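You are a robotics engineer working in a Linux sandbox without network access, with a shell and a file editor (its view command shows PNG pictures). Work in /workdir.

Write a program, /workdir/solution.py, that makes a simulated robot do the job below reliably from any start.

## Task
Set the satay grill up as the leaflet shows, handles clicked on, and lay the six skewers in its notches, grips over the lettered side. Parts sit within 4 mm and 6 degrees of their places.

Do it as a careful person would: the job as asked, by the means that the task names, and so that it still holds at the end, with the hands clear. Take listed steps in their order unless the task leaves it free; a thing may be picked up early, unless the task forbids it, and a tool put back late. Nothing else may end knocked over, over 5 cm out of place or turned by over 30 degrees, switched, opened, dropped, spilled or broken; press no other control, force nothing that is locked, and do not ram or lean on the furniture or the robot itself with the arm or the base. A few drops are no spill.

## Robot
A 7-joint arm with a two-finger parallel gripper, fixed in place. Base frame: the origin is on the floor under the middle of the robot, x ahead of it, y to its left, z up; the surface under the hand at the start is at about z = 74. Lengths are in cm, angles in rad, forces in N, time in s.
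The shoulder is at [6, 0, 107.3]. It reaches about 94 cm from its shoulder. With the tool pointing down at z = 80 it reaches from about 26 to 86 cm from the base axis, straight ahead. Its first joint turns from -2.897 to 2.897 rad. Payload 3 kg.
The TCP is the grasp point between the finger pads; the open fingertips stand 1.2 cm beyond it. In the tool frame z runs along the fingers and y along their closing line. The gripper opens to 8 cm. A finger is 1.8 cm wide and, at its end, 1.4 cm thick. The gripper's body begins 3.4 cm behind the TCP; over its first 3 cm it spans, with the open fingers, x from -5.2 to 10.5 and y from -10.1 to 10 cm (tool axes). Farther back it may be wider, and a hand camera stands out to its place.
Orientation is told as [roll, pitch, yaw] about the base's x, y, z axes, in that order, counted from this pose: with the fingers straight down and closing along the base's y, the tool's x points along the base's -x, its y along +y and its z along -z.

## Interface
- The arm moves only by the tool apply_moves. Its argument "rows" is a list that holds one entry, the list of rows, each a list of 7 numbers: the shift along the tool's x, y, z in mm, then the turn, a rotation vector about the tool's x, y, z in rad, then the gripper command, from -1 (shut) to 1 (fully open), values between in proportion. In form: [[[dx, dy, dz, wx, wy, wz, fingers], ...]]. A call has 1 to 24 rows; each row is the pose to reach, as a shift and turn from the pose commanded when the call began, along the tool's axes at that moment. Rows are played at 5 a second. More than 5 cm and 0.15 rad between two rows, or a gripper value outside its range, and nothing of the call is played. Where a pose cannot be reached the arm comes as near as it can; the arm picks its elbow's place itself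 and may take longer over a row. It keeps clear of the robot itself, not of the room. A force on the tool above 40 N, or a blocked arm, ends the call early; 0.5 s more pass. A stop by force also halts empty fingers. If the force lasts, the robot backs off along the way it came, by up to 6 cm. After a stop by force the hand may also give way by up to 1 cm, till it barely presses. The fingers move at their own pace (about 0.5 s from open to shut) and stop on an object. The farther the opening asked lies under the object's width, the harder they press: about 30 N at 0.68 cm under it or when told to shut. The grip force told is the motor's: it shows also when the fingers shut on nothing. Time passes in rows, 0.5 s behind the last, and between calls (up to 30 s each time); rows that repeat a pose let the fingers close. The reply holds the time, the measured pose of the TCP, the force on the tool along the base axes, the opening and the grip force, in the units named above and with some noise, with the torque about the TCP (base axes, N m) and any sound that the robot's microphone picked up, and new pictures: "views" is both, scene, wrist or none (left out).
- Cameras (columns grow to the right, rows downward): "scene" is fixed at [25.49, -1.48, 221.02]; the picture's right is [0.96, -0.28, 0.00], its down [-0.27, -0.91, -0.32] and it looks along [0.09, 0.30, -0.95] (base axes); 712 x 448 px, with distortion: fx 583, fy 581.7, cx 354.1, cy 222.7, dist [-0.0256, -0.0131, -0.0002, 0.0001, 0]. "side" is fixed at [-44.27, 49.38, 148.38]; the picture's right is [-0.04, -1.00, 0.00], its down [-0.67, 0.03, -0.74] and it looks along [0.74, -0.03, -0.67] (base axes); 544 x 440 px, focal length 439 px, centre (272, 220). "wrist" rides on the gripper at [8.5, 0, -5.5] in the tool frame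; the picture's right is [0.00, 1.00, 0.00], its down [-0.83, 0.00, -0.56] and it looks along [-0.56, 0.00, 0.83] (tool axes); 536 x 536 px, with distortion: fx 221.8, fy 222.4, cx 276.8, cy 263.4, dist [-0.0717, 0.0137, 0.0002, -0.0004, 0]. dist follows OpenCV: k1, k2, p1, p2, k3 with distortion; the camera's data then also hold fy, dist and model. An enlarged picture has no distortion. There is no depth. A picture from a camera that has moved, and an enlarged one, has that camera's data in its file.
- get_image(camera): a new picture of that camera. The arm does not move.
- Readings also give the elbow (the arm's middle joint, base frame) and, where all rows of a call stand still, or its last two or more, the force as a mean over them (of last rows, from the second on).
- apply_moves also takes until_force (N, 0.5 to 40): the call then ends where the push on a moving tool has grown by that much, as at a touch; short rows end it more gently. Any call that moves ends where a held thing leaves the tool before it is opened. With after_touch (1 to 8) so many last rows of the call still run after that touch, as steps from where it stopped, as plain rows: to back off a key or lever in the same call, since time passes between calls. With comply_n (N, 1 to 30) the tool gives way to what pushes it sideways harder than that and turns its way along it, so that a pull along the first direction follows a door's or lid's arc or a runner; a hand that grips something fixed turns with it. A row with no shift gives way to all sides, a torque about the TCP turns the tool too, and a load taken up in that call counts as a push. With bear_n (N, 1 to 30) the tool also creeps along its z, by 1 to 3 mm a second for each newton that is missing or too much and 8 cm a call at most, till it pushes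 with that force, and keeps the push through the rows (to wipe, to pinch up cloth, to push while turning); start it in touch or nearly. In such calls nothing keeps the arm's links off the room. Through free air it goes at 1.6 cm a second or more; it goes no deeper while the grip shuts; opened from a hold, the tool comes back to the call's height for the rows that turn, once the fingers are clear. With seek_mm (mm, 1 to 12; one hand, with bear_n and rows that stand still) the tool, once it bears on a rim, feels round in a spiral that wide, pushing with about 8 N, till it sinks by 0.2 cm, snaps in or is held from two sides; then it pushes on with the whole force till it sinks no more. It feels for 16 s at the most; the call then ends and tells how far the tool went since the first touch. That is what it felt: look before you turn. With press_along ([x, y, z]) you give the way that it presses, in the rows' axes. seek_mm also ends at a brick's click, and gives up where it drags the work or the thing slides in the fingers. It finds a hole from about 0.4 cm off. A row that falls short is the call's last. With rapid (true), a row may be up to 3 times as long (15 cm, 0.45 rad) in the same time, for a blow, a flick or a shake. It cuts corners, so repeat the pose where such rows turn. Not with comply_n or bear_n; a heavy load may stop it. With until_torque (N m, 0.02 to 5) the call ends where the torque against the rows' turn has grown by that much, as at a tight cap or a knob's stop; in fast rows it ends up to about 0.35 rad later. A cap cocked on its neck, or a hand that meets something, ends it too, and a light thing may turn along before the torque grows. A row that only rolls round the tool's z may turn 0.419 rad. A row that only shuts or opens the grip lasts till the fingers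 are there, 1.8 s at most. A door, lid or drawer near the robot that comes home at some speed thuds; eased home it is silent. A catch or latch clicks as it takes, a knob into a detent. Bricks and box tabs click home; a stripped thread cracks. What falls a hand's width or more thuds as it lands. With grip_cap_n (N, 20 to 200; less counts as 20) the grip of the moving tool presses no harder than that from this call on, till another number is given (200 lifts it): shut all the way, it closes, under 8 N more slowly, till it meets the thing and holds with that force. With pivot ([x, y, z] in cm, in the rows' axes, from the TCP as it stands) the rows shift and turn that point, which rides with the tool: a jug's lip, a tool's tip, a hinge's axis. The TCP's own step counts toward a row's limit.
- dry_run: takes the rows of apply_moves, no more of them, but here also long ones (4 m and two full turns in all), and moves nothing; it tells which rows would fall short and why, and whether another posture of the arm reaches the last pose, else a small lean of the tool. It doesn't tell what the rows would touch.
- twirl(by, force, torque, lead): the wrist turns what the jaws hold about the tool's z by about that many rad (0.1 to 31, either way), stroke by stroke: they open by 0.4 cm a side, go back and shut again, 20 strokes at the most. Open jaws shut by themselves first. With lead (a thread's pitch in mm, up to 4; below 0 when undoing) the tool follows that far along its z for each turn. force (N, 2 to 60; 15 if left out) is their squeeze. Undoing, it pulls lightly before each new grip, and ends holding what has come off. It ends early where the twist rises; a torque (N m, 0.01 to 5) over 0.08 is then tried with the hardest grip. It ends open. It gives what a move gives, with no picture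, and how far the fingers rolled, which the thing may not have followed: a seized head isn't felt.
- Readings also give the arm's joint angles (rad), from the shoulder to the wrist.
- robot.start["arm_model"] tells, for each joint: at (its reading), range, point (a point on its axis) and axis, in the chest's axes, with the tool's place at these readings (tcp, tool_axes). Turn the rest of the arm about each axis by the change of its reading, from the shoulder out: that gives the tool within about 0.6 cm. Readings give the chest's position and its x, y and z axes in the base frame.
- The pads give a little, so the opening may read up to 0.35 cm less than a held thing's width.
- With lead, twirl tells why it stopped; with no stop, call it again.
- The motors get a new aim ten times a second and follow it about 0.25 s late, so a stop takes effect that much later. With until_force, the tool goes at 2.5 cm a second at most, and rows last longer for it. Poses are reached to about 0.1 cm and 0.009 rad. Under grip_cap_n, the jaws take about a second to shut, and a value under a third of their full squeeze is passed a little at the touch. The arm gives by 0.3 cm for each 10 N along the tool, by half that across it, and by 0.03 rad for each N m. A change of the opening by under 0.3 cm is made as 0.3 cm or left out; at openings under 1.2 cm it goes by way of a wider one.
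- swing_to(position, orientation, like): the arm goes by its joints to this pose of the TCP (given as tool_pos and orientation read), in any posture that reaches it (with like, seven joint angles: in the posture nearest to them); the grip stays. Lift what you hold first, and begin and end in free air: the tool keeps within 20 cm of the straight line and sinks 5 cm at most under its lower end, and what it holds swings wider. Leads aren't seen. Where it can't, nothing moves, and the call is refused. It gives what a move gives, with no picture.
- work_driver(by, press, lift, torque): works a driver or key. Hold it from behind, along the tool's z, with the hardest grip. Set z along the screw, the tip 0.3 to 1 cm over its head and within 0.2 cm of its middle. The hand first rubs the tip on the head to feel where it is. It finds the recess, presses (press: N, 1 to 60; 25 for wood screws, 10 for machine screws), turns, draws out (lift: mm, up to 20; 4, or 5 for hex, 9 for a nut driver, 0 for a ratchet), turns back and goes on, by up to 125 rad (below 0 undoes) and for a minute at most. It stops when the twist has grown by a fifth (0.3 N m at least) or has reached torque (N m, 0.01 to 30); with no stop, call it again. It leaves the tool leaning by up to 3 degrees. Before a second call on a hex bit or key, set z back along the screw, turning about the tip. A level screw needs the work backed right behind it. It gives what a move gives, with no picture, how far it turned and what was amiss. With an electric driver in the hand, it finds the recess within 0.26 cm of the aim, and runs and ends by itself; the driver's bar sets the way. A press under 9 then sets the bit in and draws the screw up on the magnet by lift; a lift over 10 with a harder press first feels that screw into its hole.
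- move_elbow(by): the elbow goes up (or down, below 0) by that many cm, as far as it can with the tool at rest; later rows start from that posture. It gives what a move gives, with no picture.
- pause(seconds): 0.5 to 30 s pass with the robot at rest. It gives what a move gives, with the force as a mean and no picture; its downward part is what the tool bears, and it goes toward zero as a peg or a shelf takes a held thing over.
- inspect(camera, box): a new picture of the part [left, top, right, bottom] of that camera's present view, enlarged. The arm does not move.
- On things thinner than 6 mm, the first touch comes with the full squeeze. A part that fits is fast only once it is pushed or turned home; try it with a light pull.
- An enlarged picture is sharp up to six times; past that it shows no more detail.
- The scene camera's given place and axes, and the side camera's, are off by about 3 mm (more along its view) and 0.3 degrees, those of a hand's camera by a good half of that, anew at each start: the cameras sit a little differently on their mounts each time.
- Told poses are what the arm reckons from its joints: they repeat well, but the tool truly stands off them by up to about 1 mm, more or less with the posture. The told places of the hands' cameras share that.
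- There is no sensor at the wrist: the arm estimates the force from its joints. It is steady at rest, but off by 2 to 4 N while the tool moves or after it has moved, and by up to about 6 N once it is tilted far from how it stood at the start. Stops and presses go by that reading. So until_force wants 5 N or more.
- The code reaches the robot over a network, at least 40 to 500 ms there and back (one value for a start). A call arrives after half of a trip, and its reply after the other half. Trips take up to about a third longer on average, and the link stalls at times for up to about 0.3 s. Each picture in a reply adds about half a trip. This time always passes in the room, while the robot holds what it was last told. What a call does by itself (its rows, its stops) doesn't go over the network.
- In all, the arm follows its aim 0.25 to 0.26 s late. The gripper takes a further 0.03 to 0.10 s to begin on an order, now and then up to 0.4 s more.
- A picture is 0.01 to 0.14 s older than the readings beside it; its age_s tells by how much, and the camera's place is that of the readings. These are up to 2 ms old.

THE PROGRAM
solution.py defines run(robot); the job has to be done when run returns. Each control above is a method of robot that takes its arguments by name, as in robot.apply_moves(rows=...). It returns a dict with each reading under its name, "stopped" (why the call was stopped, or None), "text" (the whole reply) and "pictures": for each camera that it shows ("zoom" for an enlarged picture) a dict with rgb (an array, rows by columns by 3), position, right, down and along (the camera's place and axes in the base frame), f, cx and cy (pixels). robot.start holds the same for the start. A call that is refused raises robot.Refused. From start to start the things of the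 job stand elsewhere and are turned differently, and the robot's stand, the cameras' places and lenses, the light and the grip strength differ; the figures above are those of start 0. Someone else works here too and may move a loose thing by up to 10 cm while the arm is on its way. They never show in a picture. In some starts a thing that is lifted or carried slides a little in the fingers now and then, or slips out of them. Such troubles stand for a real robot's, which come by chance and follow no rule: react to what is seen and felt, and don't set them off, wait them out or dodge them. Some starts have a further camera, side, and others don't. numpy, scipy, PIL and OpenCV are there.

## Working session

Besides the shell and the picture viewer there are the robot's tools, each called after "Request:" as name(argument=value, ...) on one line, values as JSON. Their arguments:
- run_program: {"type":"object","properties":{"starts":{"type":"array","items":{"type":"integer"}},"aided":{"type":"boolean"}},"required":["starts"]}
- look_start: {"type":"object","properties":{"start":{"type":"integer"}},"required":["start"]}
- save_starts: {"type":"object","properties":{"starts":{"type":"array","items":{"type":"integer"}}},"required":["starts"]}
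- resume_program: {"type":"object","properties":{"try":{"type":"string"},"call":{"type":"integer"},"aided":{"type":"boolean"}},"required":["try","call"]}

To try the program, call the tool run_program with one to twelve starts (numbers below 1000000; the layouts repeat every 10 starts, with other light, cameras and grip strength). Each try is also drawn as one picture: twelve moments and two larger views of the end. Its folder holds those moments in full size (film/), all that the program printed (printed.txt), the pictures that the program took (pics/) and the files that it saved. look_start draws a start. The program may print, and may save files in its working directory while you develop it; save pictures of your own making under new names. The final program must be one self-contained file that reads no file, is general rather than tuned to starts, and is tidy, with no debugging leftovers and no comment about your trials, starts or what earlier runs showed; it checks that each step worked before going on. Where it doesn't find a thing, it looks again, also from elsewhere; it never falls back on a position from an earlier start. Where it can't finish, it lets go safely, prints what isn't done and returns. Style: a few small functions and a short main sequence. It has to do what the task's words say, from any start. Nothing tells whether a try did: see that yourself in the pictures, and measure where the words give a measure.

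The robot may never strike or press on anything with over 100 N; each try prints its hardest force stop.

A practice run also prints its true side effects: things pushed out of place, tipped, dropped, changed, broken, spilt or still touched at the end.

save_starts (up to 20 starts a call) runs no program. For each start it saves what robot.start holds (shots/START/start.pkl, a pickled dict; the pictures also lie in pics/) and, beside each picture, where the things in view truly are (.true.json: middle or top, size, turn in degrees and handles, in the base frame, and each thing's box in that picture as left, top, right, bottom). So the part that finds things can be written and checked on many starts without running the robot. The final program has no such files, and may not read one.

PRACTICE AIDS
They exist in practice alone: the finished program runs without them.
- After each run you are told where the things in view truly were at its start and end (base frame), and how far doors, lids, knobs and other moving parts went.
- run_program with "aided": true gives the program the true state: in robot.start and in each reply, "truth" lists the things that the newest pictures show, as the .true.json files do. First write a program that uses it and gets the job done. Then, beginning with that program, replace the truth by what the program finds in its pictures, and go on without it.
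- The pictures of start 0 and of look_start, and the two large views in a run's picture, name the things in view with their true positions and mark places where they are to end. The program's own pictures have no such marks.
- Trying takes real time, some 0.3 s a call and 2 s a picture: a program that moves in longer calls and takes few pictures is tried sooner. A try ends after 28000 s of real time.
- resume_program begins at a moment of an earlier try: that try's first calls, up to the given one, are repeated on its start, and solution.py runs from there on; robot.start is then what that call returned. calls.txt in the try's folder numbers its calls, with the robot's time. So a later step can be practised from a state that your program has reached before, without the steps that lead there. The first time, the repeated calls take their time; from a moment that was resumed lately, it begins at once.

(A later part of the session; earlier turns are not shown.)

```bash
cd /workdir; cp -r src old/src_v14; cat src/g_job.py
```

```text
# ---------------------------------------------------------------- handling

def approach(bench, plan):
    """Bring the hand just over the planned spot; returns whether the thing is still where the plan took it to be."""
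    arm, thing, planned = bench.arm, plan.thing, plan.tool
    bench.travel(shifted(planned, z=9), max(plan.opening, 4.0))
    for height in (3.5, 1.0):
        bench.locate(thing, arm.look())
        if distance(plan.tool, planned) > 1:
            return False
        if not bench.is_free(shifted(plan.tool, z=0.2), plan.opening - 0.2, bench.ground(thing), 0):
            return False
        arm.asked_opening = plan.opening if height < 2 else arm.asked_opening
        arm.move(shifted(plan.tool, z=max(height, thing.kind.hold.top - thing.kind.hold.tips + 0.6)))
    thing.confirmed = False
    return True


def lower(arm, T, pace=0.4):
    """Go down to a pose until something is felt; returns how far short of it the tool stopped."""
    arm.move(T, pace, until_force=8)
    return arm.tool[2, 3] - T[2, 3]


def pinch(bench, plan):
    arm, hold = bench.arm, plan.thing.kind.hold
    arm.settle(shifted(plan.tool, z=arm.tool[2, 3] - plan.tool[2, 3]))
    short = lower(arm, plan.tool)
    if short > 0.4:
        bench.bumps.append(arm.tool)
        raise Trouble(f'the fingers met something beside the {plan.thing.kind.name}')
    arm.set_opening(hold.shut, grip_cap_n=hold.force)
    note('pinch', plan.thing.kind, short, arm.opening, arm.reply['finger_force'])  #DEV
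    if not arm.grips(hold.width):
        arm.set_opening(plan.opening)
        raise Trouble(f'the {plan.thing.kind.name} was not caught')


def slide(bench, plan):
    """Draw a thing along the table."""
    arm = bench.arm
    if plan.opening:
        pinch(bench, plan)
    elif lower(arm, shifted(plan.tool, z=-0.8), 0.2) < 0.1:
        raise Trouble(f'the {plan.thing.kind.name} was not felt')
    else:
        arm.rise(-0.15)
    start = arm.tool
    arm.move(shifted(turned(start, plan.turn), *plan.shift), 0.5, until_force=15)
    plan.thing.put(shifted(plan.thing.pose, *(arm.tool - start)[:2, 3]))
    if plan.opening:
        arm.set_opening(plan.opening)
    arm.rise(4)


def pick(bench, plan):
    thing = plan.thing
    pinch(bench, plan)
    bench.held, bench.grip = thing, shifted(plan.grip, z=bench.arm.tool[2, 3] - plan.tool[2, 3])
    shift = way_out(bench, thing)
    bench.taken_from, bench.bumps = (shifted(thing.pose, *shift), thing.holder), []
    thing.put(thing.pose)
    if shift.any():
        note('DRAW OUT', shift)  #DEV
        bench.arm.rise(1)
        bench.arm.move(shifted(bench.arm.tool, *shift, 1), 0.5, until_force=12)


def let_go(bench, T, holder=None, seat=None):
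    """Open the fingers on the held part, which then lies at T, and draw them out."""
    arm, hold = bench.arm, bench.held.kind.hold
    bench.held.put(T, holder, seat)
    bench.held = None
    arm.set_opening(hold.width + hold.release)
    arm.rise(hold.top - hold.tips + 1, 1.0)


def set_down(bench, T, holder=None):
    bench.travel(shifted(T @ bench.grip, z=3))
    bench.arm.settle(shifted(T @ bench.grip, z=3))
    lower(bench.arm, T @ bench.grip)
    let_go(bench, T, holder)


def free_hand(bench):
    """Put a part that is still held back where it was taken from; one that has slipped is missed from now on."""
    arm, thing = bench.arm, bench.held
    if thing and arm.grips(thing.kind.hold.width):
        bench.straighten()
        set_down(bench, *bench.taken_from)
    elif thing:
        thing.put(arm.tool @ inv(bench.grip))
        bench.forget(thing)
        bench.held = None
        arm.rise(5, 1.0)


def lay(bench, seat, goal):
    """Lower the held part into its seat, and let go once it is seen to be there."""
    arm, thing = bench.arm, bench.held

    def at(offset):
        return bench.box.pose @ goal @ offset @ bench.grip

    entry = max(RIM + 0.8 - goal[2, 3], 1.5)
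    bench.travel(at(pose(z=entry + 1.5)))
    if not bench.refit_load():
        bench.view_box()
        bench.travel(at(pose(z=entry + 1.5)))
    for nudge in ((0, 0), (0, 0.12), (0, -0.12)):
        arm.move(at(pose(z=entry)))
        bench.refit_load()
        for offset in seat.way or [pose(z=entry)]:
            arm.settle(at(pose(*nudge) @ offset))
        short = lower(arm, at(pose(*nudge, seat.drop)))
        bench.refit_load()
        note('lowered', short)  #DEV
        if short < 0.7 and is_near(thing.pose, bench.box.pose @ goal @ pose(z=seat.drop), 0.35):
            if seat.drop > 1:
                arm.settle(at(pose(z=seat.drop + max(short, 0))))
            return let_go(bench, bench.box.pose @ goal, bench.box, seat)
        arm.rise(entry - seat.drop - short, 1.0)
    raise Trouble(f'the {thing.kind.name} does not go into its place')


def press_home(bench, handle, force):
    """Press a handle down its pegs with shut fingers; returns whether it clicked."""
    arm = bench.arm
    home = tool_at(*handle.grip_point + [0, 0, FINGERTIP], heading(arm.tool @ DOWN))
    arm.set_opening(0)
    arm.move(shifted(home, z=1.8), 1.0)
    arm.move(shifted(home, z=-1.2), 0.2, until_force=force)
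    clicked = arm.heard('snap')
    note('press', clicked, arm.tool[2, 3] - home[2, 3], arm.reply['force'])  #DEV
    arm.rise(3, 1.0)
    return clicked


def draw_over_pegs(bench, handle, overshoot):
    """Look whether a handle sits on top of its pegs, and if so draw the hole that is further off over its peg."""
    arm, goal, seat, yaw = bench.arm, handle.pose, handle.seat, heading(bench.arm.tool @ DOWN)
    views = [bench.look_from(T) for T in bench.viewpoints(goal)]
    found = fit(HANDLE.shape, shifted(goal, z=PEG_TOP - TAB), views, ASKEW, 1.5, bench.neighbours(handle))
    note('ON PEGS', found, HANDLE, 'off', inv(goal) @ found.pose)  #DEV
    if not found.good(0.6):
        return False
    shifts = {x: ((goal - found.pose) @ [x, 0, 0, 1])[:2] for x in (-PEG_Y, PEG_Y)}
    x = max(shifts, key=lambda x: norm(shifts[x]))
    tool = tips_at(*apply(found.pose, [x, 0, HANDLE.hold.top]), yaw)
    bench.travel(shifted(tool, z=0.8), 0)
    arm.settle(shifted(tool, z=0.8))
    slide(bench, Plan(handle, inv(goal) @ tool, 0.0, shift=shifts[x] + overshoot * unit(shifts[x])))
    handle.put(goal, bench.box, seat)
    return True


def click_on(bench, handle):
    for force, overshoot in zip((32, 36, 36, 38, 38, 38), (0.3, 0.6, 0.9, 1.2, 1.5, 1.8)):
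        if press_home(bench, handle, force):
            return
        if not draw_over_pegs(bench, handle, overshoot):
            break
    bench.forget(handle)
    raise Trouble('a handle does not click on')


def tip_over(bench, handle, grip, side):
    """Roll a handle a quarter turn towards a side, by bearing on that edge with one open finger and drawing it outwards."""
    arm, opening = bench.arm, 5.4
    edge = handle.pose @ pose(0, side * (0.5 - opening / 2), 1.1) @ grip
    bench.travel(shifted(edge, z=1), opening)
    arm.settle(shifted(edge, z=1))
    if not 0.2 < lower(arm, shifted(edge, z=-0.7), 0.1) < 1.2:
        raise Trouble('the edge of the handle was not felt')
    note('felt', arm.tool[2, 3] - edge[2, 3], arm.reply['force'])  #DEV
    path = [shifted(arm.tool, *handle.pose[:3, :3] @ [0, side * y, -z])
            for y, z in ((0, 0), (0, 0.35), (1.0, 0.45), (2.0, 0.75))]
    arm.follow([T for A, B in zip(path, path[1:]) for T in arm.line(A, B, 0.15)])


def holes_towards(bench, handle, side):
    """Look at a handle from one side; returns how clearly its holes show on that side or on top."""
    poses = [handle.pose @ tool_at(0, 0, 12, turn - side * PI / 2) @ pose(2) for turn in (0, 0.6, -0.6)]
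    ground = bench.ground()
    view = bench.look_from(max(poses, key=lambda T: bench.is_free(T, 8, ground)))
    bench.locate(handle, view)
    note('holes', side, *(hole_contrast(handle.pose, view, face) for face in (side, 0)))  #DEV
    return max(hole_contrast(handle.pose, view, face) for face in (side, 0))


def set_upright(bench, handle):
    """Put the held handle down in a clear spot, and tip it until no holes show."""
    grip = shifted(bench.grip, x=-bench.grip[0, 3])
    set_down(bench, clear_spot(bench))
    for _ in range(5):
        contrast, side = max((holes_towards(bench, handle, side), side) for side in SIDES)
        if contrast < 0.5:
            handle.was_lost = False
            return
        note('TIP', side)  #DEV
        tip_over(bench, handle, grip, side)
    raise Trouble('a handle does not come upright')


# ---------------------------------------------------------------- the job

def strays(bench, seats):
    """Look the firebox over, twice if in doubt; returns the parts that are off these seats, with their fits."""
    parts, views = [thing for thing in bench.things if thing.seat in seats], []
    for twist, margin in ((0.0, 0.3), (1.3, 0.0)):
        views.append(bench.view_box(twist))
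        fits = {part: bench.refit(part, views, 0.8) for part in parts}
        for part, found in fits.items(): note('review', found, part.kind, 'off', inv(part.pose) @ found.pose)  #DEV
        parts = [part for part, found in fits.items()
                 if not (found.good(part.seat.proof + margin) and is_near(found.pose, part.pose, part.seat.play))]
        if not parts:
            break
    return [(part, fits[part]) for part in parts]


def nudge(bench, part, goal):
    """Shift and turn a part a little, pinched or else pressed where it is furthest off; returns whether that could be done."""
    change, turn, ground = goal - part.pose, wrap(heading(goal) - heading(part.pose)), bench.ground(part)
    ledges = sorted(part.kind.hold.ledges, key=lambda ledge: -norm(change @ [*ledge, 1]))
    plan = (plan_grasp(bench, part, any_way(part.kind), ground)
            or plan_slide(bench, part, [change[:2, 3]], ground, ledges))
    note('NUDGE', part.kind, change[:2, 3], turn / DEG, plan and plan.grip @ DOWN, plan and plan.opening)  #DEV
    if plan and approach(bench, plan):
        slide(bench, replace(plan, shift=(change @ plan.grip)[:2, 3], turn=turn))
        return True
    return False


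def review(bench, seats):
    """Nudge the parts that lie a little off their seats; one that is further off counts as loose again."""
    for _ in range(4):
        if not (wrong := strays(bench, seats)):
            return
        part, found = wrong[0]
        goal, seat = part.pose, part.seat
        part.put(found.pose)
        if not found.good(seat.proof):
            bench.forget(part)
            break
        if not (is_near(found.pose, goal, 2.0, 15 * DEG) and nudge(bench, part, goal)):
            break
        part.put(goal, bench.box, seat)
    raise Trouble(f'a {part.kind.name} is not in its place')


def fetch(bench, kind, ways):
    """Take up a part in one of these ways, sliding it within grasp first if need be; returns its goal."""
    bench.straighten()
    for _ in range(6):
        plan = plan_fetch(bench, kind, ways)
        note('PLAN', plan.thing.kind, plan.thing.pose, 'grip', plan.grip @ DOWN, plan.opening, plan.shift)  #DEV
        if approach(bench, plan):
            if plan.shift is None:
                pick(bench, plan)
                return plan.goal
            slide(bench, plan)
            if plan.thing.kind in RAILS:  # from close by, one notch cannot be told from the next
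                bench.forget(plan.thing)
                bench.search()
    raise Trouble(f'no {kind.name} could be brought within grasp')


def ways_to_straddle(bench, stand):
    """The ways to hold a fallen rail over a side of the stand, which is slid first if the hand has no room there."""
    for _ in range(3):
        seats = [Seat(FALLEN_RAIL, side @ STRADDLE) for side in STAND_SIDES
                 if bench.overhang(apply(stand.pose @ side, [0, -3, 0])[:2]) < 0]
        with suppress(Trouble):
            return ways_in(bench, stand, seats)
        imagined = [Thing(FALLEN_RAIL, seat.place, stand) for seat in seats[:1]]
        plan = plan_clearing(bench, imagined, any_way(FALLEN_RAIL))
        note('MAKE ROOM', plan and plan.shift)  #DEV
        if plan and approach(bench, plan):
            slide(bench, plan)
    raise Trouble('there is no room to stand the fallen rail up')


def fetch_or_turn(bench, kind, ways):
    """Take up a part in one of these ways, after putting it down elsewhere if the hand cannot turn far enough for that."""
    for _ in range(3):
        goal = fetch(bench, kind, ways + any_way(kind))
        if goal is not None:
            return goal
        note('TURN')  #DEV
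        set_down(bench, clear_spot(bench))
    raise Trouble(f'the {kind.name} lies the wrong way round')


def lean_fallen_rail(bench, stand):
    """Grip a fallen rail deeper on the stand's blocks, pin the stand with one finger, and let the rail tip over their edge.

    It then leans caged between the fingers. Returns the place on the table below that edge.
    """
    side = fetch_or_turn(bench, FALLEN_RAIL, ways_to_straddle(bench, stand)) @ inv(STRADDLE)
    arm, slack = bench.arm, FALLEN_RAIL.hold.width + FALLEN_RAIL.hold.release

    def at(y, z):
        return stand.pose @ side @ pose(0, y, z) @ STRADDLE @ bench.grip

    bench.travel(at(1.2, 5))
    bench.refit_load()
    bench.locate(stand, arm.look())
    arm.settle(at(1.2, 3))
    lower(arm, at(1.2, 1.2), 0.2)
    arm.set_opening(slack)
    lower(arm, at(1.2, -0.6), 0.1)
    arm.set_opening(0, grip_cap_n=20)
    arm.rise(0.4)
    arm.settle(at(0, 0.3))
    dev_rails(arm, 'carried'); note('side', side)  #DEV
    lower(arm, at(0, -0.6), 0.1)
    arm.rise(-0.3)
    arm.set_opening(slack)
    dev_rails(arm, 'tipped'); note(arm.reply['force'])  #DEV
    return stand.pose @ side


def fetch_fallen_rail(bench, stand, ways):
    """Push the foot of the leaning rail in by narrowing the fingers, and take it upright in one of the ways; returns its goal."""
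    side, arm = lean_fallen_rail(bench, stand), bench.arm
    grip, goal = min(ways, key=lambda way: swings(bench, arm.tool, *way))
    hand = min((grip, pose(yaw=PI) @ grip), key=lambda G: norm(step_between(side @ G, arm.tool)[3:]))
    arm.set_opening(1.7)
    dev_rails(arm, 'narrowed'); note(arm.reply['force'])  #DEV
    arm.rise(0.5, 0.2)
    arm.move(side @ pose(0, -0.9) @ hand, 0.4)
    dev_rails(arm, 'centred')  #DEV
    arm.set_opening(0, grip_cap_n=RAIL.hold.force)
    dev_rails(arm, 'pinched')  #DEV
    if not arm.grips(RAIL.hold.width):
        raise Trouble('the fallen rail did not come upright')
    bench.held.kind, bench.grip, bench.taken_from = RAIL, grip, (arm.tool @ inv(grip), None)
    note('STOOD UP', arm.opening, arm.reply['finger_force'], bench.grip)  #DEV
    return goal


def fill(bench, seats):
    while empty := bench.empty(seats):
        if bench.loose(RAIL) and any(bench.over_box(rail.pose) for rail in bench.loose(FALLEN_RAIL)):
            fetch(bench, FALLEN_RAIL, any_way(FALLEN_RAIL))
            set_down(bench, clear_spot(bench))
        seat, ways = empty[0], ways_in(bench, bench.box, empty[:1])
        if not bench.loose(seat.kind) and bench.loose(FALLEN_RAIL) and bench.loose(STAND):
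            goal = fetch_fallen_rail(bench, *bench.loose(STAND), ways)
        else:
            goal = fetch(bench, seat.kind, ways)
        part = bench.held
        if part.kind is not HANDLE:
            lay(bench, seat, goal)
            review(bench, seats)
        elif part.was_lost:
            set_upright(bench, part)
        else:
            lay(bench, seat, goal)
            click_on(bench, part)


def return_stand(bench):
    """Slide the rail stand back if it had to be drawn aside."""
    for _ in range(4):
        for stand in bench.loose(STAND):
            if distance(stand.pose, stand.home) < 1.5:
                return
            plan = plan_slide(bench, stand, [(stand.home - stand.pose)[:2, 3]], bench.ground(stand))
            if plan and approach(bench, plan):
                slide(bench, plan)
    raise Trouble('the rail stand is not back in its place')


def insist(bench, step, *arguments):
    """Do a step; after a trouble, free the hand, look for what is missed and begin the step afresh."""
    for tries_left in reversed(range(10)):
        try:
            free_hand(bench)
            bench.straighten()
            bench.search()
            return step(bench, *arguments)
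        except Trouble as trouble:
            note('TROUBLE', trouble)  #DEV
            if not tries_left:
                raise
            print(f'Trying again: {trouble}')


def set_rails(bench):
    """Set the far rail and then the near one; the logs are looked over again if a rail may have fallen on them."""
    insist(bench, fill, sorted(RAIL_SEATS, key=lambda seat: -bench.arm.polar(bench.box.pose @ seat.place)[1]))
    if any(thing.was_lost for thing in bench.things if thing.kind is RAIL):
        insist(bench, review, LOG_SEATS)
        insist(bench, fill, LOG_SEATS)
    with suppress(Trouble):
        return_stand(bench)


def set_up(bench):
    bench.search(bench.find_box())
    for seats in (HANDLE_SEATS, GRATE_SEATS, LOG_SEATS):
        insist(bench, fill, seats)
    set_rails(bench)
    insist(bench, fill, SKEWER_SEATS)
    insist(bench, return_stand)


def run(robot):
    bench = Bench(robot)
    dev_start(robot, bench)  #DEV
    try:
        set_up(bench)
    except Trouble as trouble:
        with suppress(Trouble):
            free_hand(bench)
            bench.arm.rise(5)
        print(f'Stopped: {trouble}. Not in place:', ', '.join(seat.kind.name for seat in bench.empty(SEATS)) or 'no part')
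    dev_end(robot, bench)  #DEV
```

```bash
cd /workdir; cat src/d_arm.py; cat tmp/mkresume.py; cat tmp/lg.sh
```

```text
# ---------------------------------------------------------------- the arm

DOWN = np.diag([-1.0, 1.0, -1.0, 1.0])
FINGERTIP = 1.2
TWIST_MIDDLE, TWIST_RANGE = 0.78, 2.65
WRIST_BALL = 7.5 * unit(np.array(list(itertools.product(np.linspace(-1, 1, 7), np.linspace(-1, 1, 7), [-0.6]))))


def tool_at(x, y, z, yaw=0.0, pitch=0.0, roll=0.0):
    """A tool pose; at zero angles it points down, with the camera on its -x side."""
    return pose(x, y, z, yaw, pitch, roll) @ DOWN


def tips_at(x, y, z, yaw=0.0, pitch=0.0):
    """The tool pose that has the lowest edge of the fingertips at a point."""
    T = tool_at(0, 0, 0, yaw, pitch)
    return shifted(T, *([x, y, z] - apply(T, [0.9 * np.sign(-pitch), 0, FINGERTIP])))


class Arm:
    def __init__(self, robot):
        self.robot, self.reply = robot, robot.start
        self.shoulder = np.array(robot.start['chest position']) + robot.start['arm_model']['point'][1]
        self.cameras = {name: Camera() for name in robot.start['pictures']}
        self.asked_opening = self.opening

    @property
    def tool(self):
        return tool_at(*self.reply['tool_pos'], *self.reply['orientation'][::-1])

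    @property
    def opening(self):
        return self.reply['opening']

    def wrist(self, T):
        inwards = unit(apply(inv(T), self.shoulder)[:2])
        return apply(T, [*(8.8 * inwards), -20.7])

    def reaches(self, T):
        """Whether the wrist stays well inside its range of distance and twist."""
        x, y, _ = apply(inv(T), self.shoulder)
        stretch = self.wrist(T) - self.shoulder
        return norm(stretch[:2]) > 21.5 and norm(stretch) < 71 and abs(wrap(np.arctan2(y, x) - TWIST_MIDDLE)) < TWIST_RANGE

    def polar(self, T):
        """A pose as bearing and radius from the shoulder, height, twist and lean."""
        x, y, _ = T[:3, 3] - self.shoulder
        bearing = np.arctan2(y, x)
        turn = Rotation.from_matrix((pose(yaw=-bearing) @ T @ DOWN)[:3, :3])
        twist = TWIST_MIDDLE + wrap(2 * np.arctan2(*turn.as_quat()[2:]) - TWIST_MIDDLE)
        lean = (turn * Rotation.from_euler('z', -twist)).as_rotvec()
        return np.array([bearing, np.hypot(x, y), T[2, 3], twist, *lean[:2]])

    def from_polar(self, bearing, radius, z, twist=0.0, *lean):
        lean = lean or (0.0, 0.0)
        return pose(*self.shoulder[:2], z, bearing) @ step_pose([radius, 0, 0, *lean, 0]) @ tool_at(0, 0, 0, twist)

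    def turn(self, A, B):
        """How far the tool turns about the vertical on its way from A to B."""
        bearing, _, _, twist, *_ = self.polar(B) - self.polar(A)
        return abs(bearing + twist)

    def arc(self, A, B):
        """Poses from A to B, going round the shoulder."""
        start, change = self.polar(A), self.polar(B) - self.polar(A)
        turn = np.hypot(self.turn(A, B), norm(change[4:]))
        count = int(max(np.hypot(change[0] * (start[1] + max(change[1], 0)), norm(change[1:3])) / 3, turn / 0.11)) + 1
        return [self.from_polar(*(start + change * i / count)) for i in range(count + 1)]

    @staticmethod
    def line(A, B, pace):
        """Poses from A to B, at most `pace` cm apart."""
        step = step_between(A, B)
        count = int(np.ceil(max(norm(step[:3]) / pace, norm(step[3:]) / min(0.12, 0.08 * pace), 1)))
        return [A @ step_pose(step * (i + 1) / count) for i in range(count)]

    def command(self, control, **arguments):
        try:
            self.reply = control(**arguments)
        except self.robot.Refused as refusal:
            raise Trouble(f'a move was refused ({refusal})') from None

    def follow(self, path, **options):
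        """Play a list of poses; returns whether it ran to its end."""
        fingers = float(np.clip(self.asked_opening / 4 - 1, -1, 1))
        for first in range(0, len(path), 24):
            tool = self.tool
            rows = [[*(step_between(tool, T) * [10, 10, 10, 1, 1, 1]).tolist(), fingers] for T in path[first:first + 24]]
            self.command(self.robot.apply_moves, rows=[rows], **options)
            note_reply(self.reply, path[first:first + 24][-1])  #DEV
            if self.reply['stopped'] or norm(step_between(self.tool, path[first:first + 24][-1])[:3]) > 1.5:
                return False
        return True

    def move(self, T, pace=2.5, **options):
        return self.follow(self.line(self.tool, T, pace), **options)

    def settle(self, T):
        """Go to a pose close by, and trim away what the arm falls short of it."""
        for _ in range(3):
            error = step_between(self.tool, T)
            if norm(error[:3]) < 0.05 and norm(error[3:]) < 0.006:
                break
            self.move(T, 1.0)

    def rise(self, height, pace=2.0, **options):
        return self.move(shifted(self.tool, z=height), pace, **options)

    def set_opening(self, opening, **options):
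        self.asked_opening = opening
        self.follow([self.tool] * 2, **options)

    def grips(self, width):
        """Whether the fingers press on something of that width."""
        return self.reply['finger_force'] > 2.5 and -min(0.45, width / 2) < self.opening - width < 0.3

    def heard(self, sound):
        return sound in str(self.reply.get('heard'))

    def look(self, name='wrist'):
        reply = self.robot.get_image(camera=name)
        note_picture(self, name); dev_truth(reply)  #DEV
        return View(reply['pictures'][name], self.cameras[name], [(hand_shape(round(self.opening, 1)), self.tool)])
# usage: mkresume.py run_start look_call experiment.py : solution.py = build + state at that look + experiment
exec(open('/workdir/tmp/dev.py').read())
L=Looks(sys.argv[1]); r=L.rows[L.calls.index(int(sys.argv[2]))]; b,v=replay(L,r[0])
first=[q[6] for q in L.rows if q[6] and len(q[6]['things'])>10][0]
table=[c[:2].round(1).tolist() for n,P,h in first['things'] if h is None for c in apply(np.array(P),KINDS[n].shape.solids[0].corners)]
home=[P for n,P,h in first['things'] if n=='rail stand'][0]
st=dict(r[6],mount=r[5] if r[1]=='wrist' else None,greys={n:[g.tolist() for g in c.greys[:7]] for n,c in L.cams.items()},table=table,home=home,shoulder=b.arm.shoulder.tolist(),calls=r[0])
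os.system('sh /workdir/tmp/build.sh')
open('/workdir/solution.py','a').write('\nSTATE='+repr(st)+'''
def dev_resume(robot):
    class R: start = dict(robot.start, pictures={'wrist': 0, 'scene': 0}, arm_model={'point': [0, 0]}, **{'chest position': STATE['shoulder']})
    b = Bench(R); b.arm.robot = robot; b.arm.reply = robot.pause(seconds=0.5); b.missing = []; dev_start(robot, b)
    K = {k.name: k for k in (FIREBOX, LEAFLET, BOARD, STAND, GRATE, HANDLE, LOG, RAIL, FALLEN_RAIL, SHRIMP, VEGETABLE)}
    b.things = [Thing(K[n], np.array(P)) for n, P, h in STATE['things']]
    for t, (n, P, h) in zip(b.things, STATE['things']):
        t.holder = None if h is None else b.things[h]
        t.home = np.array(STATE['home']) if t.kind is STAND else t.place
        if h == 0: t.seat = min((s for s in SEATS if s.kind is t.kind), key=lambda s: distance(s.place, t.place))
    b.box = b.things[0]; b.centre = np.array(STATE['centre']); b.table = STATE['table']
    b.arm.cameras['wrist'].mount = np.array(STATE['mount'])
    for n, g in STATE['greys'].items(): b.arm.cameras[n].greys = [np.array(x) for x in g]
    return b
'''+open(sys.argv[3]).read())
# usage: lg.sh start from-call to-call [grep -v pattern]
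d=$(ls -d /workdir/runs/*$1 | tail -1)
awk -v a=${2:-0} -v b=${3:-9999} '{c=substr($1,2)+0; if (c>=a && c<=b) print}' $d/log.txt | grep -v -E "${4:-trial|sits|changed by as much}" | sed -E 's/refit box \[[^]]*\]/box/; s/(load|review) \[[^]]*\]/\1/; s/ firebox$//; s/ q \[.*//; s/ [0-9]+s\]/]/; s/; the commanded pose is now the measured one//' | cut -c1-${W:-170}
```

```bash
cd /workdir; cat src/e_bench.py
```

```text
# ---------------------------------------------------------------- what stands where

# How far a pose may be off, along and about the thing's own axes.
FIRM = [0.1, 0.1, 0.03, 0.005, 0.005, 0.01]
SLID = [0.5, 0.1, 0.6, 0.02, 0.1, 0.015]
FLAT = [1, 1, 0.03, 0.005, 0.005, 0.1]
PROPPED = [1, 1, 0.15, 0.005, 0.02, 0.1]
ASKEW = [1, 1, 1, 0.2, 0.15, 0.1]

# How far a held part may tilt between the fingers.
SAG = 13 * DEG


@dataclass(eq=False)
class Thing:
    """A thing at a place, which is counted from its holder if it stands in one; `home` is where it was first seen.

    It is `confirmed` when it was missed and then found at that same place, so that it is merely hard to see from close by.
    """
    kind: Kind
    place: np.ndarray = None
    holder: 'Thing' = None
    seat: Seat = None
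    home: np.ndarray = None
    was_lost: bool = False
    confirmed: bool = False

    @property
    def pose(self):
        return self.holder.pose @ self.place if self.holder else self.place

    def put(self, T, holder=None, seat=None):
        self.place, self.holder, self.seat = inv(holder.pose) @ T if holder else T, holder, seat

    @property
    def grip_point(self):
        """The middle of the top of the piece that it is held by."""
        return apply(self.pose, [self.kind.hold.along[0], 0, self.kind.hold.top])


class Ground:
    """The height of the table and of the things on it, cell by cell, leaving out what hangs higher than `ceiling`."""
    CELL, CELLS = 0.2, 800

    def __init__(self, centre, things, ceiling=np.inf):
        self.origin = centre[:2] - self.CELL * self.CELLS / 2
        self.tops = {0: np.full((self.CELLS,) * 2, centre[2], np.float32)}
        for thing in things:
            for solid, planes in zip(thing.kind.shape.solids, thing.kind.shape.planes):
                corners = apply(thing.pose, solid.corners)
                if corners[:, 2].min() < centre[2] + ceiling:
                    self.stamp(corners, planes @ inv(thing.pose))

    def cells(self, points):
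        return np.clip(np.round((points[..., :2] - self.origin) / self.CELL).astype(int), 0, self.CELLS - 1)

    def stamp(self, corners, planes):
        low, high = self.cells(corners.min(axis=0) - 0.5), self.cells(corners.max(axis=0) + 0.5)
        x, y = (self.origin[i] + self.CELL * np.arange(low[i], high[i]) for i in (0, 1))
        top, bottom = np.inf, -np.inf
        for nx, ny, nz, offset in planes:
            z = (0.08 * np.hypot(nx, ny) - offset - nx * x[:, None] - ny * y) / (nz or 1e-9)
            top, bottom = (np.minimum(top, z), bottom) if nz >= 0 else (top, np.maximum(bottom, z))
        patch = self.tops[0][low[0]:high[0], low[1]:high[1]]
        patch[:] = np.where((top >= bottom) & (top > patch), top, patch)

    def height(self, points, berth=0):
        """The greatest height within `berth` of each point; a berth below zero pares the things down instead."""
        if berth not in self.tops:
            disc = cv2.getStructuringElement(cv2.MORPH_ELLIPSE, (2 * round(abs(berth) / self.CELL) + 1,) * 2)
            self.tops[berth] = (cv2.dilate if berth > 0 else cv2.erode)(self.tops[0], disc)
        return self.tops[berth][tuple(np.moveaxis(self.cells(points), -1, 0))]

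    def overlap(self, points, berth):
        """How far the points would have to rise to be clear."""
        return (self.height(points, berth) - points[:, 2]).max(initial=-np.inf)


class Bench:
    """The arm, and what it knows about the things before it."""

    def __init__(self, robot):
        self.arm = Arm(robot)
        self.box, self.things, self.table = Thing(FIREBOX), [], []
        self.missing = [Thing(kind) for kind in (LEAFLET, BOARD, STAND, GRATE, HANDLE, LOG, SHRIMP, VEGETABLE)
                        for _ in range(kind.count)]
        self.held = self.grip = self.taken_from = None
        self.bumps = []
        self.centre = np.array([*self.arm.tool[:2, 3], TABLE])

    def loose(self, kind):
        return [thing for thing in self.things if thing.kind is kind and not thing.seat]

    def empty(self, seats):
        return [seat for seat in seats if all(thing.seat is not seat for thing in self.things)]

    def forget(self, thing):
        """Mark a thing as one that has to be looked for."""
        thing.put(thing.pose)
        thing.was_lost = True
        self.things.remove(thing)
        self.missing.append(thing)

    def enter(self, thing, T):
        """Mark a missing thing as found; the stand brings its rails, and a part may have dropped into its slot or its seat."""
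        thing.confirmed = thing.was_lost and distance(T, thing.pose) < 0.8
        thing.put(T)
        self.missing.remove(thing)
        self.things.append(thing)
        if thing.home is None:
            thing.home, rails = T, [Thing(RAIL, slot, thing) for slot in STAND_SLOTS if thing.kind is STAND]
            self.things += rails
            self.table += [corner[:2] for new in (thing, *rails) for corner in apply(new.pose, new.kind.shape.solids[0].corners)]
        for stand, slot in itertools.product(self.loose(STAND), STAND_SLOTS) if thing.kind is RAIL else ():
            x, y, z = apply(inv(stand.pose @ slot), T[:3, 3])
            if max(abs(y), abs(z)) < 0.8:
                thing.put(stand.pose @ slot @ pose(x), stand)
        for seat in self.empty(SEATS) if thing.kind is not HANDLE else ():
            for goal in seat.goals:
                if seat.kind is thing.kind and is_near(T, self.box.pose @ goal, seat.play):
                    thing.put(self.box.pose @ goal, self.box, seat)

    def over_box(self, T):
        return (np.abs(apply(inv(self.box.pose), T[:3, 3])[:2]) < [PEG_X + 1, WIDTH]).all()

    def overhang(self, point):
        """How far a point lies outside the stretch of table that the things stood on when first seen."""
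        return (ConvexHull(self.table).equations @ [*point, 1]).max()

    def ground(self, *without, ceiling=np.inf):
        return Ground(self.centre, [thing for thing in self.things if thing not in (self.held, *without)], ceiling)

    def neighbours(self, thing):
        """Shapes and poses of what may hide a thing's edges."""
        rails = [(RAIL.shape, thing.pose @ slot) for slot in STAND_SLOTS if thing.kind is STAND and thing not in self.things]
        return rails + [(other.kind.shape, other.pose) for other in self.things if other is not thing
                        and other.kind not in (LEAFLET, BOARD) and distance(other.pose, thing.pose) < 35]

    def is_free(self, T, opening, ground, berth=0.2):
        """Whether the arm reaches a pose, with the fingers, the hand and the wrist clear."""
        if not self.arm.reaches(T):
            return False
        skin = hand_shape(round(opening, 1)).skin
        fingers, body = apply(T, skin[skin[:, 2] > -3.3]), apply(T, skin[(skin[:, 2] <= -3.3) & (skin[:, 2] > -11)])
        body = np.vstack([body, self.arm.wrist(T) + WRIST_BALL])
        return ground.overlap(fingers, berth) < 0.2 and ground.overlap(body, 0.8) < -0.3

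    def safe_height(self, T, opening, ground):
        """How high the tool has to pass over a pose to clear everything, also if the held part sags in the fingers."""
        load = apply(inv(self.grip), self.held.kind.shape.skin) if self.held else np.zeros((0, 3))
        sagged = load + np.outer(SAG * np.abs(load[:, 0]), [0, 0, 1])
        cloud = np.vstack([apply(T, hand_shape(round(opening, 1)).skin), apply(T, load), self.arm.wrist(T) + WRIST_BALL])
        return T[2, 3] + max(0, self.centre[2] + 5 - cloud[:, 2].min(), 1.5 + ground.overlap(cloud, 2.0),
                             0.5 + ground.overlap(apply(T, sagged), 2.0))

    def travel(self, T, opening=8):
        """Go to a pose: straight up, round the shoulder no higher than is needed, and straight down.

        Empty fingers take the given opening once they are up.
        """
        arm, ground = self.arm, self.ground()
        opening = arm.asked_opening if self.held else opening
        path = arm.arc(arm.tool, T)
        z = ndimage.maximum_filter1d([self.safe_height(P, max(arm.opening, opening), ground) for P in path], 3)
        z = np.minimum(np.maximum.accumulate(z), np.maximum.accumulate(z[::-1])[::-1])
        path = [shifted(P, z=height - P[2, 3]) for P, height in zip(path, z)]
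        legs = [[P for A, B in zip(path, path[1:]) for P in arm.line(A, B, 3.5)]]
        legs = [arm.line(arm.tool, path[0], 2.0)] + legs + [arm.line(path[-1], T, 2.0)]
        for leg in legs:
            if norm(step_between(arm.tool, leg[-1]) * [1, 1, 1, 15, 15, 15]) > 0.3 and not arm.follow(leg):
                raise Trouble(f'the arm was stopped on its way ({arm.reply["stopped"]})')
            arm.asked_opening = opening

    def straighten(self):
        """Bring the elbow back on top if it has wandered off sideways, by a swing high over the table."""
        arm = self.arm
        if abs(arm.reply['joint angles'][2]) > 1.2:
            bearing = arm.polar(self.box.pose)[0]
            T = arm.from_polar(bearing, 45, self.centre[2] + 34)
            try:
                self.travel(T)
            except Trouble:  # a joint at its limit may bar the way
                arm.rise(T[2, 3] - arm.tool[2, 3])
            note('STRAIGHTEN', arm.reply['joint angles'], arm.tool); DEV['calls'] += 1  #DEV
            if arm.tool[2, 3] > self.centre[2] + 24:
                arm.command(arm.robot.swing_to, position=T[:3, 3].tolist(), orientation=[0, 0, bearing],
                            like=[bearing, 0, 0, 2.3, 0, 1.1, 0])

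    def look_from(self, T):
        self.travel(T)
        return self.arm.look()

    # ------------------------------------------------------------ finding the firebox

    def find_box(self):
        """Spot the firebox, from other places if need be, and measure it; returns the views taken."""
        arm = self.arm
        bearing, _, z = arm.polar(arm.tool)[:3]
        for turn in (0, -0.7, 0.7, -1.3, 1.3, 0.1):
            if turn:
                self.travel(arm.from_polar(np.clip(bearing + turn, -1.8, 1.8), 45, max(z, TABLE + 34)))
            spots = [spot for name in ('scene', 'wrist') for spot in Chart(arm.look(name), self.centre, 70).spot(FIREBOX, 0.75)]
            if spots:
                self.box.put(max(spots, key=lambda spot: spot[0])[1])
                self.things, self.centre = [self.box], self.box.pose[:3, 3].copy()
                if views := self.measure_box():
                    return views
        raise Trouble('the firebox was not found')

    def measure_box(self):
        """Fit the firebox and the hand camera's mount together; returns the views taken, or None if that fails."""
        arm, box = self.arm, self.box
        bearing = arm.polar(box.pose)[0]
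        views = [self.look_from(tool_at(*self.centre + [0, 0, height], bearing + twist) @ pose(9))
                 for twist, height in ((-1.5, 26), (0, 20), (1.5, 26), (3.1, 21))]
        spots = Chart(views[0], self.centre, 30).spot(FIREBOX)[:1]
        fits = [fit(FIREBOX.shape, T, views, [2, 2, 0.1, 1e-4, 1e-4, 0.1], 1.6) for T in [box.pose, *(T for _, T in spots)]]
        found = max(fits, key=lambda found: found.support)
        note('rough box', found, FIREBOX)  #DEV
        box.put(max((found.pose, found.pose @ pose(yaw=PI)), key=lambda T: lettering(T, views)))
        if not (found.good(0.25) and (rim := self.feel_rim())):
            return None
        found = fit(FIREBOX.shape, pose(*box.pose[:2, 3], rim - RIM, heading(box.pose)), views,
                    [1, 1, 0.01, 1e-4, 1e-4, 0.1], 0.8, mount_slack=[0.2] * 3 + [0.004] * 3)
        note('box', found, FIREBOX, six(arm.cameras['wrist'].mount))  #DEV
        box.put(found.pose)
        self.centre = box.pose[:3, 3].copy()
        return views

    def feel_rim(self):
        """The height of the rim, by a light touch; None if it is not felt."""
        arm = self.arm
        rims = apply(self.box.pose, [[0, side * (WIDTH - WALL / 2), RIM] for side in SIDES])
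        rim = max(rims, key=lambda point: norm(point[:2]))
        self.travel(tips_at(*rim + [0, 0, 1.0], heading(arm.tool @ DOWN)), 0)
        arm.rise(-2.0, 0.1, until_force=6)
        return arm.tool[2, 3] - FINGERTIP if arm.reply['stopped'] else None

    def view_box(self, twist=0.0):
        """Look down into the firebox and bring its place up to date, hunting for it if it has been moved."""
        arm, box = self.arm, self.box
        yaw = min((heading(box.pose) + side * PI / 2 for side in SIDES), key=lambda yaw: abs(wrap(yaw - arm.polar(box.pose)[0])))
        view = self.look_from(tool_at(*box.pose[:3, 3] + [0, 0, RIM + 13], yaw + twist))
        if self.held:
            self.held.put(arm.tool @ inv(self.grip))
        if not self.refit_box(view):
            found = best_fit(fit(FIREBOX.shape, T, [view], [2, 2, 0.01, 1e-4, 1e-4, 0.1], 2.0)
                             for T in scatter(box.pose, 7, 0.3))
            note('HUNTED box', found, FIREBOX)  #DEV
            if not found.good(0.3):
                raise Trouble('the firebox is not where it was')
            box.put(found.pose)
        return view

    def refit_box(self, view):
        """Trim the firebox's place; returns False if the view shows that it is not there."""
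        found = fit(FIREBOX.shape, self.box.pose, [view], [0.2, 0.2, 0.03, 1e-4, 1e-4, 0.005], 0.5, self.neighbours(self.box))
        note('refit box', found, FIREBOX)  #DEV
        if found.good(0.4, 60):
            self.box.put(found.pose)
        return found.support >= 0.5 or found.points < 60

    def refit_load(self):
        """See how the held part sits in the fingers, and where the firebox is."""
        thing = self.held
        if not self.arm.grips(thing.kind.hold.width):
            raise Trouble(f'the {thing.kind.name} has slipped')
        view = self.arm.look()
        thing.put(self.arm.tool @ inv(self.grip))
        found = fit_sparingly(thing.kind.shape, thing.pose, [view], [(FIRM, 0.3), (SLID, 1.2)], self.neighbours(thing))
        note('load', found, thing.kind, 'moved', inv(thing.pose) @ found.pose)  #DEV
        if found.good(0.4):
            thing.put(found.pose)
            self.grip = inv(found.pose) @ self.arm.tool
        return self.refit_box(view)

    # ------------------------------------------------------------ finding the loose things

    def search(self, views=()):
        """Look for the missing things: round the place of one that was lost, then over the whole table."""
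        arm = self.arm
        for lost in [thing for thing in self.missing if thing.place is not None][:1]:
            self.rummage(lost)
        for turns, radius, height in (((-0.55, 0.55), 52, 36), ((-1.0, 0, 1.0), 46, 30)):
            if not any(thing.kind.hold for thing in self.missing):
                break
            views, bearings = list(views), arm.polar(self.box.pose)[0] + np.array(turns)
            for bearing in min(bearings, bearings[::-1], key=lambda order: abs(order[0] - arm.polar(arm.tool)[0])):
                views += [self.look_from(arm.from_polar(bearing, radius, self.centre[2] + height)), arm.look('scene')]
            self.take_stock(views)

    def viewpoints(self, T):
        """Three poses from which the hand's camera looks at a place from different sides."""
        bearing, radius = self.arm.polar(T)[:2]
        ground = self.ground()
        poses = [self.arm.from_polar(bearing, np.clip(radius, 32, 60), self.centre[2] + 22, twist) @ pose(4)
                 for twist in np.linspace(-1.3, 2.5, 9)]
        poses = [T for T in poses if self.is_free(T, 8, ground)]
        return poses[::max((len(poses) - 1) // 2, 1)]

    def take_stock(self, views):
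        """Place the missing things that these views show."""
        charts = [Chart(view, self.centre, min(65, 1.3 * (view.eye[2] - self.centre[2]) + distance(view.frame, self.box.pose)))
                  for view in views]
        close = [view for view in views if view.camera is self.arm.cameras['wrist']]
        for kind in dict.fromkeys(thing.kind for thing in self.missing):
            spots = sorted((spot for chart in charts for spot in self.sightings(kind, chart)), key=lambda spot: -spot[0])
            finds = [(score, self.refit(Thing(kind, self.at_rest(kind, T)), close, 1.6))
                     for score, T in apart(spots)[:kind.count + 5] if not self.taken(kind, T)]
            note('finds', kind, [(round(score, 2), round(found.support, 2), found.points) for score, found in finds])  #DEV
            for score, found in sorted(finds, key=lambda find: -find[0] - find[1].support):
                wanted = [thing for thing in self.missing if thing.kind is kind]
                if wanted and found.good(max(0.4, 1.15 - score)) and not self.taken(kind, found.pose):
                    self.enter(wanted[0], found.pose)
                    note('seen', found, kind)  #DEV

    def rummage(self, thing):
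        """Hunt for a lost thing round its last place; a rail may stand or lie, and may have gone along with its stand."""
        is_rail, finds = thing.kind in RAILS, []
        for place in [thing.pose] + [stand.pose for stand in self.loose(STAND) if is_rail]:
            views = [self.look_from(T) for T in self.viewpoints(place)]
            self.take_stock(views)
            if thing not in self.missing or not views:
                return
            for stand in self.loose(STAND):
                if (found := self.refit(stand, views, 1.5)).good(0.7, 60):
                    stand.put(found.pose)
            finds += [(best_fit(self.hunt(kind, level(place), views, self.neighbours(thing))), kind, views)
                      for kind in (RAILS if is_rail else [thing.kind])]
            for f, k, _ in finds[-1 - is_rail:]: note('RUMMAGED', f, k)  #DEV
            found, kind, views = max(finds, key=lambda find: find[0].support)
            if found.good(0.8, 100):
                break
        if found.good(0.65, 100):
            thing.kind = kind
            resting = self.refit(thing, views, 1.0, self.at_rest(kind, found.pose))
            note('resting', resting, kind)  #DEV
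            self.enter(thing, resting.pose if resting.support > found.support - 0.1 else found.pose)

    def hunt(self, kind, around, views, others):
        """Fits on top of whatever lies round a place; then the best of them again, shifted lengthwise or turned about."""
        high, low, shape, tried = self.ground(), self.ground(ceiling=FLOOR - 0.1), kind.shape, []

        def fit_at(T):
            found = fit(shape, T, views, ASKEW, 2.0, others)
            sunk = apply(found.pose, shape.skin)[:, 2].min() < self.centre[2] - 0.4
            tried.append(replace(found, support=0.0) if sunk or self.taken(kind, found.pose) else found)
            return tried[-1]

        def fit_on_top(T):
            return fit_at(shifted(T, z=(high if self.over_box(T) else low).overlap(apply(T, shape.skin), 0)))

        yield from map(fit_on_top, scatter(around, 5, 0.6))
        for found in sorted(tried, key=Fit.merit)[-5:]:
            yield from (fit_on_top(level(found.pose) @ pose(x, yaw=yaw)) for x in np.arange(-9, 10, 1.5) for yaw in (0, PI))
        best = max(tried, key=Fit.merit)
        yield from (fit_at(best.pose @ pose(notches * NOTCH_STEP)) for notches in (-2, -1, 1, 2))

    def taken(self, kind, T, but=None):
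        """Whether a thing of that kind is known to lie there already; a rail is told by its row of teeth."""
        for rail in (thing for thing in self.things if kind in RAILS and thing.kind is RAIL and thing is not but):
            if np.abs(apply(inv(rail.pose) @ T, TEETH[kind]) - TEETH[RAIL])[:, 1:].max() < 1:
                return True
        offsets = [inv(thing.pose) @ T for thing in self.things if thing.kind is kind and thing is not but]
        length, width, _ = kind.shape.corners.max(axis=0)
        return any(abs(D[0, 3]) < length and abs(D[1, 3]) < min(width + 0.8, 2.2)
                   and abs(np.sin(PI * heading(D) / kind.period)) < 0.3 for D in offsets)

    def sightings(self, kind, chart):
        """Spots that are neither behind the firebox or leaflet nor under the robot."""
        screens = [(thing.kind.shape, thing.pose) for thing in self.things
                   if thing.kind in (FIREBOX, LEAFLET) and thing.kind is not kind]
        return [(score, T) for score, T in (chart.spot(kind) if kind.patches else ())
                if self.arm.polar(T)[1] > 20 and chart.view.clear_to(T[:3, 3] + [0, 0, 2.5], screens)]

    def at_rest(self, kind, T):
        """A thing at a spot; a skewer's food and its grip each lie on the table or on the board."""
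        T = pose(*T[:2, 3], self.centre[2] + kind.rest, heading(T))
        for board in self.loose(BOARD) if kind.rest else ():
            ends = apply(inv(board.pose) @ T, [[-1.5, 0, 0], [kind.hold.along[0], 0, 0]])
            food, grip = BOARD_SIZE[2] * (np.abs(ends[:, :2]) < BOARD_SIZE[:2]).all(axis=1)
            T = shifted(T, z=food) @ pose(pitch=max(grip - food - 0.2, 0) / -kind.hold.along[0])
        return T

    def refit(self, thing, views, reach, guess=None):
        """Fit a thing near its place or a guess; with several views a part may also turn out to lie askew."""
        trials = [(PROPPED if thing.kind.rest else FLAT, reach)] + [(ASKEW, 2.0)] * bool(len(views) > 1 and thing.kind.hold)
        return fit_sparingly(thing.kind.shape, thing.pose if guess is None else guess, views, trials, self.neighbours(thing))

    def likely_fits(self, thing, view):
        """Fits of a thing at its place, then at spots nearby that look like it and hold no other of its kind."""
        yield self.refit(thing, [view], 1.0)
        for _, T in self.sightings(thing.kind, Chart(view, [*thing.pose[:2, 3], self.centre[2]], 26))[:3]:
            T = T @ pose(yaw=thing.kind.period * round(wrap(heading(thing.pose) - heading(T)) / thing.kind.period))
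            unmoved = distance(T, thing.pose) < 2 and abs(wrap(heading(T) - heading(thing.pose))) < 0.1
            if distance(T, thing.pose) < 14 and not (thing.was_lost and unmoved):
                found = self.refit(thing, [view], 1.0, self.at_rest(thing.kind, T))
                if not any(self.taken(thing.kind, place, thing) for place in (T, found.pose)):
                    yield found

    def locate(self, thing, view):
        """Find a thing in a close view; if it is not at its place or near it, it is missed from now on."""
        if thing.holder:
            self.locate(thing.holder, view)
        found = best_fit(self.likely_fits(thing, view), 40)
        note('locate', found, thing.kind)  #DEV
        if found.good(0.5):
            thing.put(found.pose, thing.holder)
        elif not thing.confirmed:
            self.forget(thing)
            raise Trouble(f'the {thing.kind.name} is not where it was')


def is_near(A, B, play, angle=4 * DEG):
    error = step_between(B, A)
    note('sits', error[:3], error[3:] / DEG)  #DEV
    return norm(error[:2]) < play and abs(error[2]) < 0.7 and norm(error[3:]) < angle


def scatter(T, spread, turn, count=250):
    """Poses strewn ever wider round one."""
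    throws = np.random.default_rng(0).normal(size=(count, 3)) * [spread, spread, turn] * np.linspace(0, 1, count)[:, None] ** 0.5
    return [T @ pose(x, y, 0, yaw) for x, y, yaw in throws]


def best_fit(fits, enough=300):
    """The first convincing one of many fits, else the best."""
    tried = []
    for found in fits:
        if found.good(0.84, enough / 2):
            return found
        tried.append(found)
    return max(tried, key=lambda found: found.merit(enough))


def apart(spots):
    """The spots, less those that lie on an earlier one."""
    return [(score, T) for i, (score, T) in enumerate(spots) if all(distance(T, U) > 2 for _, U in spots[:i])]


def lettering(box, views):
    """How much print there is on the firebox's -y wall."""
    view = min(views, key=lambda view: apply(inv(box), view.eye)[1])
    x, z = np.meshgrid(np.arange(-10, 10, 0.1), np.arange(3.2, 8.8, 0.2))
    light = view.colours(apply(box, np.stack([x, np.full_like(x, -WIDTH), z], -1)))[..., 0]
    return np.std(light - ndimage.uniform_filter1d(light, 30, axis=1))


def hole_contrast(handle, view, side):
    """How dark the places of the two peg holes are on a side of a handle, or on its top (side 0)."""
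    x, y = np.meshgrid(np.arange(-3.6, 3.6, 0.1), np.arange(-0.5, 0.6, 0.1))
    face = handle @ pose(z=1.15, roll=-side * PI / 2) @ pose(z=1.15)
    light = view.colours(apply(face, np.stack([x, y, 0 * x], -1)))[..., 0]
    darkness = np.median(light, axis=1, keepdims=True) - light
    return min(darkness[np.abs(x - end * PEG_Y) < 0.5].max() for end in SIDES)
```

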